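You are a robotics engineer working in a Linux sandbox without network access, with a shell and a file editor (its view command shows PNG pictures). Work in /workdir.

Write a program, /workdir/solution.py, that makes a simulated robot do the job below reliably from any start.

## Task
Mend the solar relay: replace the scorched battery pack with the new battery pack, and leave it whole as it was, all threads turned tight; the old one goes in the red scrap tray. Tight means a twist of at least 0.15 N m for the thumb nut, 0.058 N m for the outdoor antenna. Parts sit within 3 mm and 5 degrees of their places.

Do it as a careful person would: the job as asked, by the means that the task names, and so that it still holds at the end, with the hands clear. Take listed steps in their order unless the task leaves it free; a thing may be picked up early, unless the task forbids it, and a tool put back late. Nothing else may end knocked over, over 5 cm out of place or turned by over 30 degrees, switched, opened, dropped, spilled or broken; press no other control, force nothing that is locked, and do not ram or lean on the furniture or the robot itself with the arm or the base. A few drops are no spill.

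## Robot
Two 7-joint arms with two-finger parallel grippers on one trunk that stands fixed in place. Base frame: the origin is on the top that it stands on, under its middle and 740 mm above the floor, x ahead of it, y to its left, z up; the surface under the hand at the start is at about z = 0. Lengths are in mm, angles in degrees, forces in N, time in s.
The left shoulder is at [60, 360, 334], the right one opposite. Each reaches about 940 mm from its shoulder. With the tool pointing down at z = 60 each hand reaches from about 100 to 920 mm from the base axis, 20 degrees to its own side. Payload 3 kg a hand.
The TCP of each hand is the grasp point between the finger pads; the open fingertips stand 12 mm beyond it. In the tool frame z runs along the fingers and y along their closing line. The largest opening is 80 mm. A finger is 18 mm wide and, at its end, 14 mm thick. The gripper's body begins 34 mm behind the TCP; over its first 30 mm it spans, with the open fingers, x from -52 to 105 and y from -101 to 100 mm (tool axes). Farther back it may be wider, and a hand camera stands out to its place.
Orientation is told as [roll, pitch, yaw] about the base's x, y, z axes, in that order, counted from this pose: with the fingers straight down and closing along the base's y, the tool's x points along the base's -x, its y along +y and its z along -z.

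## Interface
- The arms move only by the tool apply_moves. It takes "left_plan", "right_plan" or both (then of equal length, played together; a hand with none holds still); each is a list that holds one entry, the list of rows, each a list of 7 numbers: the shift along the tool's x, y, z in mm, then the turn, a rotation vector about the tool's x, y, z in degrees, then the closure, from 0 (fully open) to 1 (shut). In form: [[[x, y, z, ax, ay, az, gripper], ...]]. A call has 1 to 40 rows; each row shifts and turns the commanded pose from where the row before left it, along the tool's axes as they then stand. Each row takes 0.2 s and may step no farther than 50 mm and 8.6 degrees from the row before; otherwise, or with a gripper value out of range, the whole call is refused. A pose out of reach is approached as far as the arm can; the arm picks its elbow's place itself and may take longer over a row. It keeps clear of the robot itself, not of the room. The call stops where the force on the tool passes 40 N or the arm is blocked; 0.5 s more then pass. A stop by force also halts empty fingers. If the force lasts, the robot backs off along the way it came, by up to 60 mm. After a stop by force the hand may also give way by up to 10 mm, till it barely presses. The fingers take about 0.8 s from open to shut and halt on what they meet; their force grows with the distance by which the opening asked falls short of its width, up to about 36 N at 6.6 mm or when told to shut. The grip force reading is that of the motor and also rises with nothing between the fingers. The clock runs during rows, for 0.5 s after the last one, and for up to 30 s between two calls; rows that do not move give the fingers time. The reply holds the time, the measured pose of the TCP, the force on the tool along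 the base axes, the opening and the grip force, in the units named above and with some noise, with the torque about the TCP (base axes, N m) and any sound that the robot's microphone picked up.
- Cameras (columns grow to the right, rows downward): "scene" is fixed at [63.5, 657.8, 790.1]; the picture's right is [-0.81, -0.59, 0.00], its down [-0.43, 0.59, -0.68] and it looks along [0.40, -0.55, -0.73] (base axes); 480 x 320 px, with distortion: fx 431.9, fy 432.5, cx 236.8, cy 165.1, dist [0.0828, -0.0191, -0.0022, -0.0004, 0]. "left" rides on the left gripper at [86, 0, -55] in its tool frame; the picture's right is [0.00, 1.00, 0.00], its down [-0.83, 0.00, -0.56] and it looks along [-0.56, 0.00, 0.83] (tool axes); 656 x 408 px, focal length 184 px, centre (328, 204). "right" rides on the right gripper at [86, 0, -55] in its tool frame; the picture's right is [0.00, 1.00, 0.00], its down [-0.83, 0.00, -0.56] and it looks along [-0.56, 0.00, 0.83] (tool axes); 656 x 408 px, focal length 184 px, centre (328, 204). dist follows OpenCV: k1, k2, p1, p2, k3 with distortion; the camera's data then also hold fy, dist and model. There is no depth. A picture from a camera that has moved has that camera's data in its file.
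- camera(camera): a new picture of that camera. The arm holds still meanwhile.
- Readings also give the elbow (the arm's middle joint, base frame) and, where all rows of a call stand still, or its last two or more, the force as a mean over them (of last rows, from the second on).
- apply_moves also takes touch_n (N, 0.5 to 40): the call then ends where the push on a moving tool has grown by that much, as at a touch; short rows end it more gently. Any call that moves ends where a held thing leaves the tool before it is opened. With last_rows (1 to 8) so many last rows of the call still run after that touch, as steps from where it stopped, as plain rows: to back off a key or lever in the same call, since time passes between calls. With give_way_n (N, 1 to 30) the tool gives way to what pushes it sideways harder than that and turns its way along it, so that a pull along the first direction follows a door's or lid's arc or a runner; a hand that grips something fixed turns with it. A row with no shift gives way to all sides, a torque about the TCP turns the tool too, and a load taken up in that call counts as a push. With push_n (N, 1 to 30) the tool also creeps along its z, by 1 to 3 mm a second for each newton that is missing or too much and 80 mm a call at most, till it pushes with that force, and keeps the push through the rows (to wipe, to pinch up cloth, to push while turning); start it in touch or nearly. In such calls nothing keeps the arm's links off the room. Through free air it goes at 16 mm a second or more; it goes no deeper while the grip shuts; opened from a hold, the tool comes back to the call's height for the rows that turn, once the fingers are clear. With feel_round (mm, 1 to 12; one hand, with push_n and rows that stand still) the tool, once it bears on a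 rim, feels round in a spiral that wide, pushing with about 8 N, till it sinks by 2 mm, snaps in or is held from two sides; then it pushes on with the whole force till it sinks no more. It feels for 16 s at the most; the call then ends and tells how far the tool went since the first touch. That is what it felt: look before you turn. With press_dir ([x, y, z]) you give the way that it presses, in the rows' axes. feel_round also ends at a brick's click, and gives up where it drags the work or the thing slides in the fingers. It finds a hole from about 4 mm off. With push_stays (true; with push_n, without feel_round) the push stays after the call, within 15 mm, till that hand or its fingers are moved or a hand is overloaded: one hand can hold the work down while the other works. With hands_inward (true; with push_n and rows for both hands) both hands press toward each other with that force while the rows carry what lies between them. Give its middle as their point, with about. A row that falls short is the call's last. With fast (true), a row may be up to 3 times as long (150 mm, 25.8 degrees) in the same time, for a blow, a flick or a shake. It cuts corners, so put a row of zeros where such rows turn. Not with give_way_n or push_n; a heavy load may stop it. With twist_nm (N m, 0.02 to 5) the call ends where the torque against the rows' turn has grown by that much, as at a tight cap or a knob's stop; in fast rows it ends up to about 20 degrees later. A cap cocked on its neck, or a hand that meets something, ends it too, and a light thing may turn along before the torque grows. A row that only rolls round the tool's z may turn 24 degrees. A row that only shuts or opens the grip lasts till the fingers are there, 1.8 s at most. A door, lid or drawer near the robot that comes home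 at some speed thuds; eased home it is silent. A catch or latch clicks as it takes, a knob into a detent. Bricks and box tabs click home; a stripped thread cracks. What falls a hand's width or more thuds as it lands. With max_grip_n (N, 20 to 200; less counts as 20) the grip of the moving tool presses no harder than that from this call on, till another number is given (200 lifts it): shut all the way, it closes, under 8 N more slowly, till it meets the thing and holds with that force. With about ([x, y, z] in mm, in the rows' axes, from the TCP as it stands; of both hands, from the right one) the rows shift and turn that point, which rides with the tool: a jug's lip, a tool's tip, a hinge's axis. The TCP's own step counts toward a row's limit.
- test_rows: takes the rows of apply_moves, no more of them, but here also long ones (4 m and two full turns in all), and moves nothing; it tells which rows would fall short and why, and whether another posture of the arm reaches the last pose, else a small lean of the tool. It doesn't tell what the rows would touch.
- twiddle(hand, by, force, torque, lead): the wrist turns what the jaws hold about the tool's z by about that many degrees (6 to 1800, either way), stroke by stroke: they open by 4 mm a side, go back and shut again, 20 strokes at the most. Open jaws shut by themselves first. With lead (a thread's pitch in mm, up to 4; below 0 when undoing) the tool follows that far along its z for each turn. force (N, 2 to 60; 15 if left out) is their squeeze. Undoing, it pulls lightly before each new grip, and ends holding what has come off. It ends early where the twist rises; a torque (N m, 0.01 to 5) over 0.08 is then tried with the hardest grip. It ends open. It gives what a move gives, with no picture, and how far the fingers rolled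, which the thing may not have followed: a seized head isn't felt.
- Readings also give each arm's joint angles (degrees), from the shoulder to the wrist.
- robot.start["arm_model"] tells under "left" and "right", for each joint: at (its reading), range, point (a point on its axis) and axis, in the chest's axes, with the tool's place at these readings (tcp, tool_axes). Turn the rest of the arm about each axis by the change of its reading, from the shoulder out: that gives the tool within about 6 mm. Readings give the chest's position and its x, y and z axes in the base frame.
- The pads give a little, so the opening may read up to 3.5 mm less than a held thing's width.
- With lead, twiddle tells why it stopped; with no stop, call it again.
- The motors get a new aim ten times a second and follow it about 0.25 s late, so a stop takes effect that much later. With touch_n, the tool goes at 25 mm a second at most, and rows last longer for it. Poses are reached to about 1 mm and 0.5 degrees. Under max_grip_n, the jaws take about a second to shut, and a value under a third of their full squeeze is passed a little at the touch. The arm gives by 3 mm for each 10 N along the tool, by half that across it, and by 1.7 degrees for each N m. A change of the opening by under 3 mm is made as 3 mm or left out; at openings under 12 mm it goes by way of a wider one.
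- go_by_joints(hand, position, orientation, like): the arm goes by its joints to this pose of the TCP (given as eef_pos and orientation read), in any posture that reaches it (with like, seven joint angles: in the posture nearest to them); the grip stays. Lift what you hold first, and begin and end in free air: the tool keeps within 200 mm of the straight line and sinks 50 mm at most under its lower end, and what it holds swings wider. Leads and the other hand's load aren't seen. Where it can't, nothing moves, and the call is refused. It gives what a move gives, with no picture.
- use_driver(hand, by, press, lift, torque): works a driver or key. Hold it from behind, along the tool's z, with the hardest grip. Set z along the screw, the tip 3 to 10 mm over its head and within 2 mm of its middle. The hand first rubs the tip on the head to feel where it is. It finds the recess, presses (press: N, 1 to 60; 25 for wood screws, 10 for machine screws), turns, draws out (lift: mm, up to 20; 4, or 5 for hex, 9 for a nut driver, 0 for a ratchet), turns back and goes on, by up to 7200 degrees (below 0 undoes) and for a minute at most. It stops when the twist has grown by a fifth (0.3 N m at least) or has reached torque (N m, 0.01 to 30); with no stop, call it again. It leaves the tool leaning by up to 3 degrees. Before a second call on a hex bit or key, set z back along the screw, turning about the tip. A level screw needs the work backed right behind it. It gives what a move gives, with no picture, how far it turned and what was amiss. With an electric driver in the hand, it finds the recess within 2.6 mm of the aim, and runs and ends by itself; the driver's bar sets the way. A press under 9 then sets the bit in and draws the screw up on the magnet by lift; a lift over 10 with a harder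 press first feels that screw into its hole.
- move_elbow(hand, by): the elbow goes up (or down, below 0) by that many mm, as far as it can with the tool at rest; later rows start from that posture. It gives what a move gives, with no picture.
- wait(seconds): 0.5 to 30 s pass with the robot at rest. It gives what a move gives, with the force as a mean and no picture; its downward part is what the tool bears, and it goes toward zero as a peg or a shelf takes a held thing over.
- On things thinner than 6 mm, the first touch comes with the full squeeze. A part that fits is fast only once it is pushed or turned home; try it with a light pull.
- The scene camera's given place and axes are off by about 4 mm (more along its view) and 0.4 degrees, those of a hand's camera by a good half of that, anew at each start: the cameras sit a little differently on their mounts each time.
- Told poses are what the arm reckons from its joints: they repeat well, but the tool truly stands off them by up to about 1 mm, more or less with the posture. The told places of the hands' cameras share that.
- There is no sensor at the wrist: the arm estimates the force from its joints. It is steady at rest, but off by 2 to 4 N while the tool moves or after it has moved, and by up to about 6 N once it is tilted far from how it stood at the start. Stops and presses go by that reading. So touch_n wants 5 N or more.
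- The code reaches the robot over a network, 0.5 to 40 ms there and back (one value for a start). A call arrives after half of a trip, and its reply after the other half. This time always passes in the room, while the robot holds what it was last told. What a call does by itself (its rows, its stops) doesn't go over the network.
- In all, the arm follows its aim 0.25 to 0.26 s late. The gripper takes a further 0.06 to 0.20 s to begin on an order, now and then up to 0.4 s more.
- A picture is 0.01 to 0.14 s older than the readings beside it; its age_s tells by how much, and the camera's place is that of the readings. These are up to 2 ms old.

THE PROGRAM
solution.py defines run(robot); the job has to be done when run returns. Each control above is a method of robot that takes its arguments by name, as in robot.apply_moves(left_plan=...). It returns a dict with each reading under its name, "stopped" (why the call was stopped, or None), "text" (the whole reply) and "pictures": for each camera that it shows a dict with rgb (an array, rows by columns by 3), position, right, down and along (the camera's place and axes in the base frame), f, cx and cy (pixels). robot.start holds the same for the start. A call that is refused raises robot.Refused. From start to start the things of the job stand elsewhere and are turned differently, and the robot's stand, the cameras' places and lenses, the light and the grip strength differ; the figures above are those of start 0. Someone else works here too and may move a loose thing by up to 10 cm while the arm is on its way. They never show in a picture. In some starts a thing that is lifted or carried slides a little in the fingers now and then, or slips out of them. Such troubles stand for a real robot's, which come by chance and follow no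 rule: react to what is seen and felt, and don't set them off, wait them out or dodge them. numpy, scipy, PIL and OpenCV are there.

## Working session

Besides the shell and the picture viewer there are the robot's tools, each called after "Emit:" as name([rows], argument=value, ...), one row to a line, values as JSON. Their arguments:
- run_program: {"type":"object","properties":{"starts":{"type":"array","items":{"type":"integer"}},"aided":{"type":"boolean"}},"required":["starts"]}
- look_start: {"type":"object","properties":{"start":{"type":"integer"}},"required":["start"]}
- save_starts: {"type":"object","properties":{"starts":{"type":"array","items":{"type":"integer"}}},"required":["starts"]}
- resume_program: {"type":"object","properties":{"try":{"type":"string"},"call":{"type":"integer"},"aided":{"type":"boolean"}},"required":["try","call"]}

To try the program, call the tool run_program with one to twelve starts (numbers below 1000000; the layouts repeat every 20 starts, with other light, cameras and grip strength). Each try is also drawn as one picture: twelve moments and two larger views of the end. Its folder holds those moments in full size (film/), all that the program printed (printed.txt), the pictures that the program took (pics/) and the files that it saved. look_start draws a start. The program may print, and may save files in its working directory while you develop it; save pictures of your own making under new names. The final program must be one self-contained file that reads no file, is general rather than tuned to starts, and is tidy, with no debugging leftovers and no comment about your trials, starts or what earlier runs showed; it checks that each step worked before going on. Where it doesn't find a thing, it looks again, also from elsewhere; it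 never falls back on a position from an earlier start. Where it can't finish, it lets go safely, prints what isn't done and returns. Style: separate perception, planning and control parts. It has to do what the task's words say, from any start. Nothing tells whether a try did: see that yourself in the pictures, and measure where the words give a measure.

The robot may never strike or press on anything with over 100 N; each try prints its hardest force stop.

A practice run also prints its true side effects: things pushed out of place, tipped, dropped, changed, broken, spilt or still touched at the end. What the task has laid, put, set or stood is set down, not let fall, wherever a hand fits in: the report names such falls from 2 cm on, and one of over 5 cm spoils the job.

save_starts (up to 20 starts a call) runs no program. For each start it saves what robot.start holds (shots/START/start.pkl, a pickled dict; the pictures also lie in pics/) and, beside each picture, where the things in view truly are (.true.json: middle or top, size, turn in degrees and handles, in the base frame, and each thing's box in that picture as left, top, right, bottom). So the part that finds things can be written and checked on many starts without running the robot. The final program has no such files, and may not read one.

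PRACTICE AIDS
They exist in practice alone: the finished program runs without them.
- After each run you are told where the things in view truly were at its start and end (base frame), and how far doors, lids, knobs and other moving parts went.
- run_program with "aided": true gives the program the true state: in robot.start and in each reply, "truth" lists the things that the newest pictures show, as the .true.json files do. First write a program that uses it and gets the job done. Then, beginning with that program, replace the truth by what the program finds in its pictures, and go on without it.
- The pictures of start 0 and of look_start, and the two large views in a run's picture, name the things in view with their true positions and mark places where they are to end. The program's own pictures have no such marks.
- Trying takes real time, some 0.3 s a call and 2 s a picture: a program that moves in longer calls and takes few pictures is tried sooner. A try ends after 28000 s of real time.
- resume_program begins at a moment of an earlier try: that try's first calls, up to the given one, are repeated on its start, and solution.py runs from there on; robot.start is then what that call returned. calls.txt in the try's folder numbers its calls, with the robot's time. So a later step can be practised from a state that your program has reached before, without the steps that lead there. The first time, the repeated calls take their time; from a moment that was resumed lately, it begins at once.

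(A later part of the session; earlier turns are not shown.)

```bash
cd /workdir && ls && wc -l src/*.py && cat src/50_job.py
```

```text
__pycache__
build.sh
dev
pics
runs
shots
solution.py
src
start0
    37 src/00_head.py
   159 src/10_geometry.py
    40 src/15_models.py
   104 src/17_parts.py
   268 src/20_vision.py
   173 src/22_search.py
    79 src/24_table.py
   268 src/26_scene.py
   497 src/30_planning.py
   186 src/40_control.py
   560 src/50_job.py
  2371 total
# =============================================================================
# Job
# =============================================================================

LOOKOUTS = [[(400, -120, 340, -55), (400, 0, 340, 0), (400, 150, 340, 80), (330, 0, 340, 190)],
            [(460, 200, 330, 140), (300, 180, 330, 30), (330, -60, 330, -40), (480, -200, 330, 110)]]
SEARCH_PLACES = [(380, 0), (330, 280), (330, -280), (560, 250), (560, -250)]
SAG = 9  # by how much a carried part may slide down in the fingers unseen
PROBES = [(0, 0), (0, 0), (-1.2, 0), (1.2, 0), (0, 1), (0, -1), (-2.5, 0), (2.5, 0)]


class Job:
    def __init__(self, robot):
        self.arms = [Arm(robot, "left"), Arm(robot, "right")]
        self.arm = self.main = self.helper = None
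        self.scene = Scene()
        self.load = self.grip = None
        self.doubts = set()

    # ----- getting about -----

    def go(self, goal, clearance=0.0, then=None):
        """Travel to a stance, or as far above it as the things below demand, if the arm can go on to `then`."""
        if self.arm.swivel > 90 and not self.load:
            self.straighten()
        if not self.try_ways(goal, clearance, then):
            log("   way refused")  # DEV
            self.straighten()
            if not self.try_ways(goal, clearance, then):
                self.arm.reach.refused.append(goal if then is None else then)
                raise Retry("the arm finds no way")

    def try_ways(self, goal, clearance=0.0, then=None):
        arm, heights = self.arm, self.scene.heights(self.load)
        points = hand_points(round(max(arm.width, arm.opening)), 0)
        floor = max(130, min(arm.stance[2], goal[2]))
        if self.load:
            points = np.vstack([points, self.grip.pose.inverse() @ self.load.model.corners,
                                self.grip.pose.inverse() @ footprint(self.load.model)])
            floor = 28 - (points @ tool_pose(goal).R[2]).min()
            heights = heights + np.float32(SAG) * (heights > 0)
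        goal = changed(goal, z=goal[2] + max(0, clearance - slack(heights, goal, points)))
        arm.raise_elbow()
        for way in routes(arm.reach, arm.stance, goal, heights, points, floor):
            if arm.can_follow(way + ([] if then is None else between(goal, then, 25))):
                arm.travel(way)
                return True
        return False

    def straighten(self):
        """Bring the arm into its usual posture, in the middle of its reach."""
        arm = self.arm
        place = arm.reach.place_at(500, np.clip(arm.reach.bearing(arm.stance), *sorted(arm.reach.open_side)))
        if not self.try_ways(upright(*place, 200, arm.reach.yaw_at(place, -45)), 70):
            x, y, z, yaw = arm.stance[:4]
            arm.play(between(arm.stance, upright(x, y, max(250, z), yaw), 20))
        if arm.swivel > 45 and arm.stance[2] > 100:
            arm.unswivel()

    def use(self, arm):
        """Let this arm work and the other rest."""
        if arm is not self.arm:
            self.go(self.arm.reach.rest)
            self.arm.raise_elbow()
            self.arm = arm
        if not arm.mount.known:
            self.calibrate()

    # ----- looking -----

    def look(self):
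        if self.load:
            self.load.pose = self.arm.measured @ self.grip.pose.inverse()
        view = self.arm.look()
        snapshot(self, view)  # DEV
        return view

    def look_round(self, place, heights, wrists=(-165, -45, 75)):
        """Pictures of a place from several sides, as far as the arm can take them."""
        reach, views = self.arm.reach, []
        place = reach.nearest(place)
        wrists = sorted(wrists, reverse=bool(reach.wrist(self.arm.stance) > -45))
        for wrist, z in zip(wrists, itertools.cycle(heights)):
            with contextlib.suppress(Retry):
                self.go(upright(*place, z, reach.yaw_at(place, wrist)), 25)
                views.append(self.look())
        return views or [self.look()]

    def survey(self):
        left, self.arm = self.arms
        for arm in self.arms:
            arm.rise(360, 40)
        left.move(left.reach.rest)
        views = []
        for lookouts in LOOKOUTS:
            for lookout in lookouts:
                self.arm.move(upright(*lookout))
                views.append(self.look())
            if self.scene.survey(views):
                return
        raise Trouble("relay, new pack, tray and leaflet were not all found")

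    def calibrate(self):
        """Look at the relay from all sides to learn how the camera sits."""
        for _ in range(3):
            views = self.look_round(self.scene.base.centre, (300, 205), (-180, -90, 0, 90))
            if self.scene.calibrate(views):
                return
            self.arm.mount.error = Pose()
            self.scene.follow(self.scene.base, views, 200)
        raise Trouble("the relay does not look as it should")

    def find(self, thing, near):
        """Look for a thing round a place and then all over the table."""
        scene, is_loose = self.scene, thing in self.scene.parts and thing.where != "relay"
        for least, place in itertools.product((FOUND, FAINT), [near, *SEARCH_PLACES]):
            views = self.look_round(place, (210,))
            scene.review(views, thing)
            if self.spot(thing, views, place, least) if is_loose else scene.follow(thing, views, 260):
                return
        raise Trouble(f"the {thing.name} is not to be found")

    def spot(self, part, views, place, least):
        """Find a loose part in pictures of a place. A close look has to bear out what is found."""
        scene, believed = self.scene, (part.where, part.pose)
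        if scene.locate(part, views, place, 260):
            if scene.locate(part, self.look_round(part.centre, (part.centre[2] + 90,)), part.centre, 40, least):
                return True
        part.where, part.pose = believed
        return False

    def see(self, thing, view):
        """Update a thing from a picture; if it has gone from its place, find it and plan anew.

        A close picture shows too little of a large thing to tell where it has gone.
        """
        before, least = thing.pose, FOUND / 2 if thing in self.scene.strays() else FOUND
        seen = self.scene.is_hidden(thing, view) or self.scene.follow(thing, [view], least=least)
        moved = np.linalg.norm(thing.pose.t - before.t) > 12 or abs((thing.pose @ before.inverse()).yaw) > 12
        if not seen or (moved and thing in (self.scene.tray, *self.scene.relay())):
            self.find(thing, thing.centre)
        if moved or not seen:
            raise Retry(f"the {thing.name} has been moved")

    def doubted_before(self, doubt):
        """Whether a doubt has come up since the last part was taken up; each is worth one second look."""
        known = doubt in self.doubts
        self.doubts.add(doubt)
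        return known

    # ----- taking -----

    def clasp(self, part, stance, grip):
        """Shut the jaws on a part, looking on the way that it is still there."""
        arm, in_slot = self.arm, part.where in ("relay", "studs")
        if in_slot and part.turns:
            stance = changed(stance, yaw=self.sweep(part, stance)[0])
        on_part = part.pose.inverse() @ tool_pose(stance)
        arm.opening = grip.opening
        self.go(backed(stance, 45), 15, stance)
        self.see(part, self.look())
        stance = stance_of(part.pose @ on_part, stance[3])
        ready = backed(stance, 45)
        arm.move(ready)
        touched = arm.play(between(ready, stance, 5), touch_n=7)
        if touched and np.linalg.norm(arm.measured.t - stance[:3]) > (5 if part.where == "astray" else 2.5):
            log("   pick blocked", arm.measured.t - stance[:3])  # DEV
            arm.reach.refused.append(stance)
        elif part.where == "astray" or self.scene.is_unmoved(part, self.look()) or self.doubted_before("moved"):
            arm.grip(0)
            if abs(arm.width - grip.width) < 2.5:
                return
            log("   pick missed", arm.width)  # DEV
            arm.grip(grip.opening)
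        arm.move(ready, 15)
        if part.where == "astray":
            self.find(part, part.centre)
        raise Retry(f"the {part.name} was not gripped")

    def take_up(self, part, grip):
        """Free a gripped part from where it is."""
        arm, where = self.arm, part.where
        if where in ("relay", "studs") and part.turns:
            self.unscrew(part)
        self.load, self.grip, part.where = part, grip, "hand"
        self.doubts.clear()
        if where in ("relay", "studs"):
            arm.rise(STUD_TOP + part.height + 12, 12)
        elif where == "astray":
            arm.rise(arm.stance[2] + 25, 8)

    def sweep(self, part, stance):
        """The widest span of yaws through which the hand can turn at a stance."""
        reach, planner = self.arm.reach, self.planner(part, "table")
        spans = [[]]
        for yaw in sorted(reach.yaw_at(stance, np.linspace(reach.WRIST[0] + 3, reach.WRIST[1] - 3, 30))):
            if planner.stance(reach, tool_pose(changed(stance, yaw=yaw)), planner.round_relay, part.opening) is None:
                spans.append([])
            else:
                spans[-1].append(yaw)
        span = max(spans, key=len)
        if len(span) < 5:
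            raise Trouble(f"there is no room to turn the {part.name}")
        return span[0], span[-1]

    def unscrew(self, part):
        """Turn the gripped part off its thread, and see that the relay stays behind when it is raised."""
        arm, scene, where = self.arm, self.scene, part.where
        sweep = self.sweep(part, arm.stance)
        if where == "relay":
            arm.roll(-25, PITCH, 5)
            if scene.follow_thread(part, self.look()) > 15:
                raise Trouble(f"the relay turns along with the {part.name}")
            angles = [370 * part.turns + 130, 360, 360]
        else:
            angles = [0] + [360] * (part.turns + 2)
        for angle in angles:
            arm.wind(-angle, sweep, part.opening)
            low = arm.stance
            arm.rise(low[2] + 6, 2)
            part.where = None
            flat = scene.relay_is_flat(self.look())
            part.where = where
            if flat:
                return
            arm.move(low, 2)
            scene.follow_thread(part, self.look())
        raise Trouble(f"the {part.name} does not come off")

    # ----- putting -----

    def aim(self, part, host, place, yaw):
        """Look how the part is held and where its host is; returns the stance for the part's place on the host."""
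        view = self.look()
        if abs(self.arm.width - self.grip.width) > 4:
            raise Lost(f"the {part.name} is no longer between the jaws")
        self.scene.follow_held(part, view)
        grip = self.grip
        self.grip = Grip(part.pose.inverse() @ view.hand.pose, grip.opening, grip.width, grip.proper)
        log("   in hand", self.grip.pose.inverse().t, stance_of(self.grip.pose, 0)[3:])  # DEV
        if host:
            self.see(host, view)
        return stance_of((host.pose @ place if host else place) @ self.grip.pose, yaw)

    def let_go(self, part, pose, where):
        part.pose, part.where, self.load = pose, where, None
        self.arm.grip(min(80, self.grip.width + 8))

    def lay(self, part, where, stance, target):
        """Set the held part down on the table or in the tray."""
        arm, scene = self.arm, self.scene
        host = scene.tray if where == "tray" else None
        place = host.pose.inverse() @ target if host else target
        self.go(stance, 120 if host else 25, stance)
        top = arm.stance[2]
        for _ in range(2):
            stance = self.aim(part, host, place, stance[3])
            arm.move(changed(stance, z=top))
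            touched = arm.feel_down([(stance[2] + 6, 5), (stance[2] - 18, 1.5)], 5)
            log("   touch", touched, arm.measured.t[2] - stance[2])  # DEV
            if touched and arm.measured.t[2] < stance[2] + 4.5:
                break
            arm.rise(top)
        else:
            arm.reach.refused.append(stance)
            scene.review(self.look_round(target.t, (210,)), part)
            raise Retry(f"the {part.name} does not come down where it should")
        pose = settled(part, tool_pose(stance) @ self.grip.pose.inverse(), TRAY_FLOOR if host else 0)
        self.let_go(part, pose, where if host or pose.tilt < 1 else "astray")
        arm.move(backed(arm.stance, 45), 20)
        self.see(part, self.look())
        scene.settle(part, part.pose)

    def fit(self, part, stance, target):
        """Put the held part into its slot in the relay."""
        arm, scene = self.arm, self.scene
        place = scene.base.pose.inverse() @ target
        over = STUD_TOP + 12 - part.slot.t[2]
        self.go(changed(stance, z=stance[2] + over), 0, stance)
        arm.heard = ""
        for aside in PROBES:
            stance = self.aim(part, scene.base, place, stance[3])
            stance[:2] += tool_pose(stance).R[:2, :2] @ aside
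            arm.move(changed(stance, z=stance[2] + over - 6))
            seat = stance[2] + part.turns * PITCH
            entry = stance[2] + (10 if part.model is COVER else over - 12)
            legs = [(entry + 4, 5), (max(entry - 4, seat + 5), 2), (seat + 5, 5), (seat - 6, 1.5)]
            touched = arm.feel_down(legs, 10 if part is scene.new_pack else 5 if part.turns else 6)
            log("   touch", touched, arm.measured.t[2] - seat, arm.measured.t - stance[:3])  # DEV
            if touched and arm.measured.t[2] < seat + 2.2:
                break
            arm.rise(stance[2] + over, 8)
        else:
            self.grip.proper = False
            scene.review(self.look_round(scene.base.centre, (250,)), part)
            raise Retry(f"the {part.name} does not go into its slot")
        if part is scene.new_pack and not self.snap_in():
            arm.rise(stance[2] + over, 8)
            raise Retry(f"the {part.name} does not snap in")
        if part.turns:
            self.screw_on(part)
        self.let_go(part, scene.base.pose @ part.slot, "relay")
        arm.rise(max(STUD_TOP, part.pose.t[2] + part.model.height) + 25, 12)
        self.check_seat(part)

    def snap_in(self):
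        """Press the held pack down. True if it is heard to snap home."""
        arm = self.arm
        for force in (22, 9):
            if "snap" not in arm.heard:
                arm.feel_down([(arm.stance[2] - 14, 1)], force)
        log("   snap", arm.heard)  # DEV
        arm.move(changed(arm.stance, z=arm.measured.t[2]), 2)
        return "snap" in arm.heard

    def check_seat(self, part):
        scene = self.scene
        for views in (lambda: [self.look()], lambda: self.look_round(part.centre, (part.centre[2] + 110,))):
            views = views()
            if scene.follow(scene.base, views) and scene.is_seated(part, views):
                return
        log("NOT SEATED", part.name)  # DEV
        part.where = None
        self.find(part, part.centre)
        raise Retry(f"the {part.name} is not seated")

    def centre_on(self, part, turns_left):
        """With open jaws, look where the relay has drifted and get over the part again. Returns the drift in yaw."""
        arm, base = self.arm, self.scene.base
        place = part.slot.shifted(z=turns_left * PITCH)
        arm.grip(part.opening)
        part.pose = base.pose @ place
        drift = self.scene.follow_thread(part, self.look())
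        arm.move(upright(*base.pose @ place @ (0, 0, part.height), arm.stance[3]), 3)
        return drift

    def screw_on(self, part):
        """Run the part down its thread by long strokes, and tighten it by feel."""
        arm, scene = self.arm, self.scene
        arm.turn_about((scene.base.pose @ part.slot).t, 80)
        self.let_go(part, scene.base.pose @ part.slot, None)
        left = 360 * (part.turns - 0.6) - 80
        while self.centre_on(part, 0.6 + left / 360) < 8 and left > 1:
            left = arm.wind(left, self.sweep(part, arm.stance), part.opening, twist_nm=0.24)
        self.tighten(part)

    def tighten(self, part):
        """Turn the part till the twist rises, then a little at a time, till the twist that it takes is proved.

        That takes one reading well over the mark or two just over it; a reading falls short where the pads slip.
        """
        arm, twists = self.arm, [0]
        for _ in range(8):
            arm.roll(arm.stance[3] - np.mean(self.sweep(part, arm.stance)))
            if twists[-1] > 0.3 * part.torque or arm.twiddle(700, part.torque + 0.03):
                twists.append(arm.try_twist(11, part.opening))
                log("   twist", part.name, arm.reply["clock"], len(twists) - 1, twists[-1])  # DEV
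                if max(twists) > part.torque + 0.05 or sorted(twists)[-2] > part.torque:
                    print(f"The {part.name} is tight: it took {max(twists):.2f} N m.")
                    return
            self.centre_on(part, 0)
        raise Trouble(f"the {part.name} could not be proved tight")

    # ----- the repair -----

    def planner(self, part, goal):
        return Planner(self.scene, part, goal, self.main.reach, self.helper.reach)

    def choose_arms(self):
        def drawback(arm):
            reach, scene = arm.reach, self.scene
            relay, *others = [reach.distance(thing.centre) for thing in (scene.base, scene.new_pack, scene.tray)]
            return (max(0, 400 - relay, relay - 680) / 10 + abs(relay - 520) / 500
                    + sum(not reach.NEAR + 15 < distance < reach.FAR - 15 for distance in others))

        self.main, self.helper = sorted(self.arms, key=drawback)

    def make_room(self, part, goal):
        """Move a laid part that keeps the hand from gripping this one."""
        near = [other for other in self.scene.parts if other is not part and other.where in ("table", "astray")
                and np.linalg.norm(other.centre - part.centre) < 170 + other.model.radius]
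        near.sort(key=lambda other: np.linalg.norm(other.centre - part.centre) - other.model.radius)
        for count in range(1, len(near) + 1):
            with self.scene.without(near[:count]):
                helps = self.planner(part, goal).pick(self.arm.stance)
            for other in near[:count][::-1] if helps else ():
                if self.planner(other, "table").pick(self.arm.stance):
                    return self.bring(other, "table", 6)
        self.shove(part, goal)

    def shove(self, part, goal):
        """Push a part out of a corner with the shut fingers, once a second look shows that it does lie there."""
        is_loose = part.where in ("table", "astray")
        if is_loose and not self.doubted_before("cornered"):
            return self.find(part, part.centre)
        push = is_loose and self.planner(part, goal).shove(self.arm.stance)
        if not push:
            raise Trouble(f"there is no way to grip the {part.name}")
        reach, first, last = push
        log("  plan shove", first, last)  # DEV
        self.use(self.main if reach is self.main.reach else self.helper)
        arm = self.arm
        arm.opening = 0
        self.go(backed(first, 45), 15, first)
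        self.see(part, self.look())
        arm.move(backed(first, 45))
        if arm.play(between(arm.stance, first, 5), touch_n=7) or arm.play(between(first, last, 4), touch_n=6):
            reach.refused.append(first)
        arm.move(np.r_[arm.stance[:3] - 4 * unit(last - first)[:3], arm.stance[3:]])
        arm.move(backed(arm.stance, 45), 15)
        arm.grip(part.opening)
        part.where = None
        self.find(part, last)

    def tidy(self, part, goal):
        """Look for parts that have gone from their places. Before fitting, take away what has fallen on the relay."""
        scene = self.scene
        while scene.missed:
            other = scene.missed.pop()
            self.spot(other, self.look_round(other.centre, (210,)), other.centre, FOUND)
        for other in scene.strays() if goal == "relay" else ():
            if other is not part and other.where == "astray" and scene.lies_on_relay(other):
                self.bring(other, "table", 12)

    def advance(self, part, goal):
        """Take the part up or put it down. True once it has been put at its goal."""
        if not self.load:
            self.tidy(part, goal)
            choice = self.planner(part, goal).pick(self.arm.stance)
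            if choice is None:
                self.make_room(part, goal)
                return False
            reach, stance, grip = choice
            log("  plan pick", part.where, reach is self.main.reach, stance, grip.cost, grip.width)  # DEV
            self.use(self.main if reach is self.main.reach else self.helper)
            self.clasp(part, stance, grip)
            self.take_up(part, grip)
            return False
        reach = self.arm.reach
        wrist = -45 + 60 * reach.sign if goal == "relay" and part.turns else reach.wrist(self.arm.stance)
        choice = self.planner(part, goal).put(reach, self.grip, wrist)
        if choice is None:
            raise Trouble(f"there is no place for the {part.name}")
        where, stance, target = choice
        log("  plan put", where, stance, target.tilt)  # DEV
        if where == "relay":
            self.fit(part, stance, target)
        else:
            self.lay(part, where, stance, target)
        return part.where == goal

    def bring(self, part, goal, moves=24):
        """Get a part to the relay, the tray or a free spot on the table."""
        for arm in self.arms:
            arm.reach.refused = []
        mishap = None
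        for _ in range(moves):
            try:
                if mishap:
                    self.recover(part, mishap)
                    mishap = None
                if part.where == goal == "tray" or self.advance(part, goal):
                    return
            except (Retry, Lost, Blocked) as setback:
                print(f"Setback with the {part.name}: {setback}.")
                log(type(setback).__name__.upper(), part.name, setback)  # DEV
                mishap = mishap if isinstance(setback, Retry) else setback
        raise Trouble(f"the {part.name} could not be brought to the {goal}")

    def recover(self, part, mishap):
        """After a part has slipped out or the arm has run into something, see how things lie."""
        arm, near = self.arm, self.arm.stance[:3]
        if isinstance(mishap, Lost):
            if self.load:
                part.pose = arm.measured @ self.grip.pose.inverse()
            self.load = part.where = None
            arm.grip(part.opening)
        with contextlib.suppress(Blocked):
            arm.rise(min(near[2] + 60, 260))
        if part.where is None:
            self.find(part, near)
        else:
            self.scene.review(self.look_round(near, (210,)), self.load)

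    def put_back(self, home):
        """If the closed relay has turned or crept far under the twists, slide it back by the cover's handle."""
        arm, scene, cover = self.arm, self.scene, self.scene.cover
        drift = home.inverse() @ scene.base.pose
        choice = (abs(drift.yaw) > 20 or np.linalg.norm(drift.t) > 35) and self.planner(cover, "table").slide(home)
        log("  drift", drift.t, drift.yaw, choice and choice[0])  # DEV
        if choice:
            stance, grip = choice
            with contextlib.suppress(Retry, Blocked, Lost):
                self.clasp(cover, stance, grip)
                goal = stance_of(home @ cover.slot @ grip.pose, stance[3])
                arm.play(between(arm.stance, goal, 2), touch_n=12)
                scene.place_relay(arm.measured @ grip.pose.inverse() @ cover.slot.inverse())
            arm.grip(grip.opening)
            arm.rise(STUD_TOP + 35, 12)
            if not scene.follow(scene.base, [self.look()]):
                self.find(scene.base, home.t)

    def mend(self):
        scene = self.scene
        self.survey()
        self.choose_arms()
        self.use(self.main)
        home, in_the_way = scene.base.pose, scene.parts[:-2]
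        for part in in_the_way:
            self.bring(part, "table")
        self.bring(scene.old_pack, "tray")
        for part in [scene.new_pack, *reversed(in_the_way)]:
            if part.model is ANTENNA:
                self.put_back(home)
            self.bring(part, "relay")
        self.inspect()

    def inspect(self):
        """Look the closed relay over."""
        scene = self.scene
        views = self.look_round(scene.base.centre, (230,))
        if not scene.follow(scene.base, views):
            raise Trouble("the relay does not look as it should")
        for part in scene.parts:
            if (part.turns or part.model is COVER) and not scene.is_seated(part, views):
                raise Trouble(f"the {part.name} is not in its place")

    def withdraw(self):
        """Set down whatever is held, let go and take the hand away."""
        with contextlib.suppress(Trouble):
            if self.load:
                self.bring(self.load, "table", 4)
        with contextlib.suppress(Trouble):
            if self.load:
                self.arm.feel_down([(13, 4)], 6)
        with contextlib.suppress(Trouble):
            if not self.arm.opening:
                self.load = None
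                self.arm.grip(min(80, self.arm.width + 8))
                self.arm.move(backed(self.arm.stance, 30), 15)
            if self.scene.leaflet:
                self.go(self.arm.reach.rest)

    def undone(self):
        """What is not where it should end."""
        return [f"the {part.name} is not {'in the tray' if goal == 'tray' else 'known to be fitted'}"
                for part in self.scene.parts
                for goal in ["tray" if part is self.scene.old_pack else "relay"] if part.where != goal]


def run(robot):
    job = Job(robot)
    try:
        job.mend()
        print("The relay is mended.")
    except (Trouble, robot.Refused) as trouble:
        print("Not done:", "; ".join([str(trouble), *job.undone()]))
        log("TROUBLE", str(trouble))  # DEV
    with contextlib.suppress(robot.Refused):
        job.withdraw()
```

```bash
cd /workdir && cat src/40_control.py
```

```text
# =============================================================================
# Control
# =============================================================================


class Arm:
    """One arm. It reckons the commanded pose, to which the rows are relative."""

    PRECISION = np.repeat([0.4, math.radians(0.25)], 3)

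    def __init__(self, robot, side):
        self.robot, self.side, self.reply = robot, side, robot.start
        self.reach, self.mount = Reach(side), Mount()
        self.opening, self.heard = self.width, ""
        self._take_measured(self.reach.yaw_at(self.read("eef_pos"), self.read("joint angles")[6]))

    def read(self, name):
        return self.reply[f"{self.side}_{name}"]

    @property
    def measured(self):
        R = Rotation.from_euler("xyz", self.read("orientation"), degrees=True).as_matrix()
        return Pose(R @ DOWN, self.read("eef_pos"))

    @property
    def width(self):
        return self.read("grip_width")

    def look(self):
        picture = self.robot.camera(camera=self.side)["pictures"][self.side]
        return View(picture, self.mount, self.measured.t, self.width)

    def _take_measured(self, near_yaw):
        self.commanded, self.certainty = self.measured, np.zeros((6, 6))
        self.stance = stance_of(self.commanded, near_yaw)
        self._reconcile(0.2)

    def _reconcile(self, weight=1.0):
        """Correct the commanded pose by a reading at rest (recursive least squares for a rigid offset)."""
        measured, commanded = self.measured, self.commanded
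        gap = np.r_[measured.t - commanded.t, Rotation.from_matrix(measured.R @ commanded.R.T).as_rotvec()]
        effect = np.eye(6)
        effect[:3, 3:] = np.cross(np.eye(3), commanded.t).T
        effect /= self.PRECISION[:, None]
        kept = 0.85 if np.linalg.norm(gap[:3]) < 2.5 else 0.1
        self.certainty = kept * self.certainty + weight * effect.T @ effect
        offset = np.linalg.solve(self.certainty, weight * effect.T @ (gap / self.PRECISION))
        self.commanded = Pose(turn(np.degrees(offset[3:])), offset[:3]) @ commanded
        self.stance = stance_of(self.commanded, self.stance[3])
        log("   gap", gap[:3], np.degrees(gap[3:])) if weight == 1 else None  # DEV

    def _rows(self, stances):
        """Rows that lead through the stances, and the pose that they end at."""
        rows, pose = [], self.commanded
        for stance in stances:
            step = pose.inverse() @ tool_pose(stance)
            shift, spin = np.round(step.t, 1), np.round(Rotation.from_matrix(step.R).as_rotvec(degrees=True), 2)
            if abs(spin[2]) > 8.5 and np.linalg.norm(shift[:2]) < 0.5:
                shift[:2] = spin[:2] = 0
            pose = pose @ Pose(turn(spin), shift)
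            rows.append([*map(float, shift), *map(float, spin), float(np.clip(1 - self.opening / 80, 0, 1))])
        return rows, pose

    def can_follow(self, stances):
        rows, _ = self._rows(stances[::-math.ceil(len(stances) / 40)][::-1])
        try:
            return "fall short" not in self.robot.test_rows(**{f"{self.side}_plan": [rows]})["text"]
        except self.robot.Refused:
            return False

    def _resume(self, stances):
        """After a stop, take up the commanded pose where the arm has got to."""
        if "row's line" in (self.reply["stopped"] or ""):
            way = unit(stances[-1][:3] - stances[0][:3])
            self.stance = np.r_[stances[0][:3] + way * ((self.measured.t - stances[0][:3]) @ way), stances[-1][3:]]
            self.commanded = tool_pose(self.stance)
        else:
            wound = self.reach.yaw_at(self.measured.t, self.read("joint angles")[6])
            self._take_measured(np.clip(wound, *sorted((stances[0][3], stances[-1][3]))))

    def play(self, stances, **guards):
        """Pass through the stances, one row each. True if a stop ended the move early."""
        for first in range(0, len(stances), 40):
            part = [self.stance, *stances[first:first + 40]]
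            rows, self.commanded = self._rows(part[1:])
            self.stance = np.array(part[-1], float)
            self.reply = self.robot.apply_moves(**{f"{self.side}_plan": [rows]}, **guards)
            self.heard += self.reply["text"].partition("heard:")[2]
            if self.reply["stopped"] or "out of reach" in self.reply["text"]:
                self._resume(part)
                if "left the tool" in self.reply["text"]:
                    raise Lost("a part has slipped out")
                return True
        return False

    def raise_elbow(self):
        """Turning the wrist lets the elbow wander sideways, toward the other arm; bring it back up."""
        way, elbow = unit(self.stance[:2] - self.reach.shoulder), self.read("elbow")[:2] - self.reach.shoulder
        if abs(way[0] * elbow[1] - way[1] * elbow[0]) > 110:
            self.reply = self.robot.move_elbow(hand=self.side, by=200)

    @property
    def swivel(self):
        """How far upper arm or forearm is turned about its length; either drifts while it stands upright."""
        joints = self.read("joint angles")
        return max(abs(joints[2]), 0.7 * abs(joints[4]))

    def unswivel(self):
        """Go by the joints to the same pose with upper arm and forearm turned back."""
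        joints = self.read("joint angles")
        like = [-self.reach.sign * float(self.reach.bearing(self.stance)), 0, 0, joints[3], 0, abs(joints[5]),
                float(self.reach.wrist(self.stance))]
        with contextlib.suppress(self.robot.Refused):
            self.reply = self.robot.go_by_joints(hand=self.side, position=self.read("eef_pos"),
                                                 orientation=self.read("orientation"), like=like)
            self._take_measured(self.stance[3])

    def travel(self, stances):
        """Follow a way through free air and come to rest at its end."""
        if self.play([*stances, stances[-1]]):
            self.reach.refused.append(stances[-1])
            raise Blocked("the arm was stopped on its way")
        self._reconcile()

    def move(self, goal, step=40.0):
        self.travel(between(self.stance, goal, step))

    def rise(self, z, step=20.0):
        if z > self.stance[2]:
            self.move(changed(self.stance, z=z), step)

    def feel_down(self, legs, force):
        """Go down by legs of (height, step) till the push grows by `force`. True on a touch."""
        stances = [self.stance]
        for z, step in legs:
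            if z < stances[-1][2]:
                stances += between(stances[-1], changed(self.stance, z=z), step)
        return self.play(stances[1:], touch_n=force)

    def grip(self, opening):
        self.opening = opening
        self.play([self.stance])

    def roll(self, angle, pitch=0.0, step=23.0, **guards):
        """Turn about the tool's axis, clockwise from above, sinking by `pitch` a turn. True if stopped."""
        goal = changed(self.stance, z=self.stance[2] - pitch * angle / 360, yaw=self.stance[3] - angle)
        return self.play(list(np.linspace(self.stance, goal, math.ceil(abs(angle) / step) + 1)[1:]), **guards)

    def turn_about(self, axis, angle):
        """Screw the tool clockwise about an upright axis that need not be its own."""
        start, first = self.stance, Pose.flat(*axis[:2]).inverse() @ tool_pose(self.stance)
        self.play([stance_of(Pose.flat(*axis[:2], -PITCH * a / 360, -a) @ first, start[3] - a)
                   for a in np.linspace(0, angle, math.ceil(abs(angle) / 8) + 1)[1:]])

    def wind(self, angle, sweep, opening, **guards):
        """Turn a threaded part by regripped strokes between two yaws. Returns the angle that a stop left undone."""
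        first, last = sweep[::-1] if angle > 0 else sweep
        while abs(angle) > 1:
            if abs(last - self.stance[3]) < min(abs(angle), 40):
                self.grip(opening)
                self.roll(self.stance[3] - first)
            if self.opening:
                self.grip(0)
            yaw = self.stance[3]
            stopped = self.roll(math.copysign(min(abs(angle), abs(last - yaw)), angle), PITCH, **guards)
            angle -= yaw - self.stance[3]
            if stopped:
                return angle
        return 0

    def twiddle(self, angle, torque):
        """Screw on gently. True if the twist has risen to the torque; the jaws end open."""
        self.reply = self.robot.twiddle(hand=self.side, by=angle, force=15, torque=torque, lead=PITCH)
        self._take_measured(self.stance[3])
        self.opening = self.width
        return "rose to the torque" in self.reply["text"]

    def try_twist(self, angle, opening):
        """Grip, turn on by an angle and let go. Returns by how much the twist on the wrist fell as the jaws opened."""
        self.grip(0)
        self.roll(angle, step=2)
        held = self.read("wrist_torque")[2]
        self.grip(opening)
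        return held - self.read("wrist_torque")[2]
```

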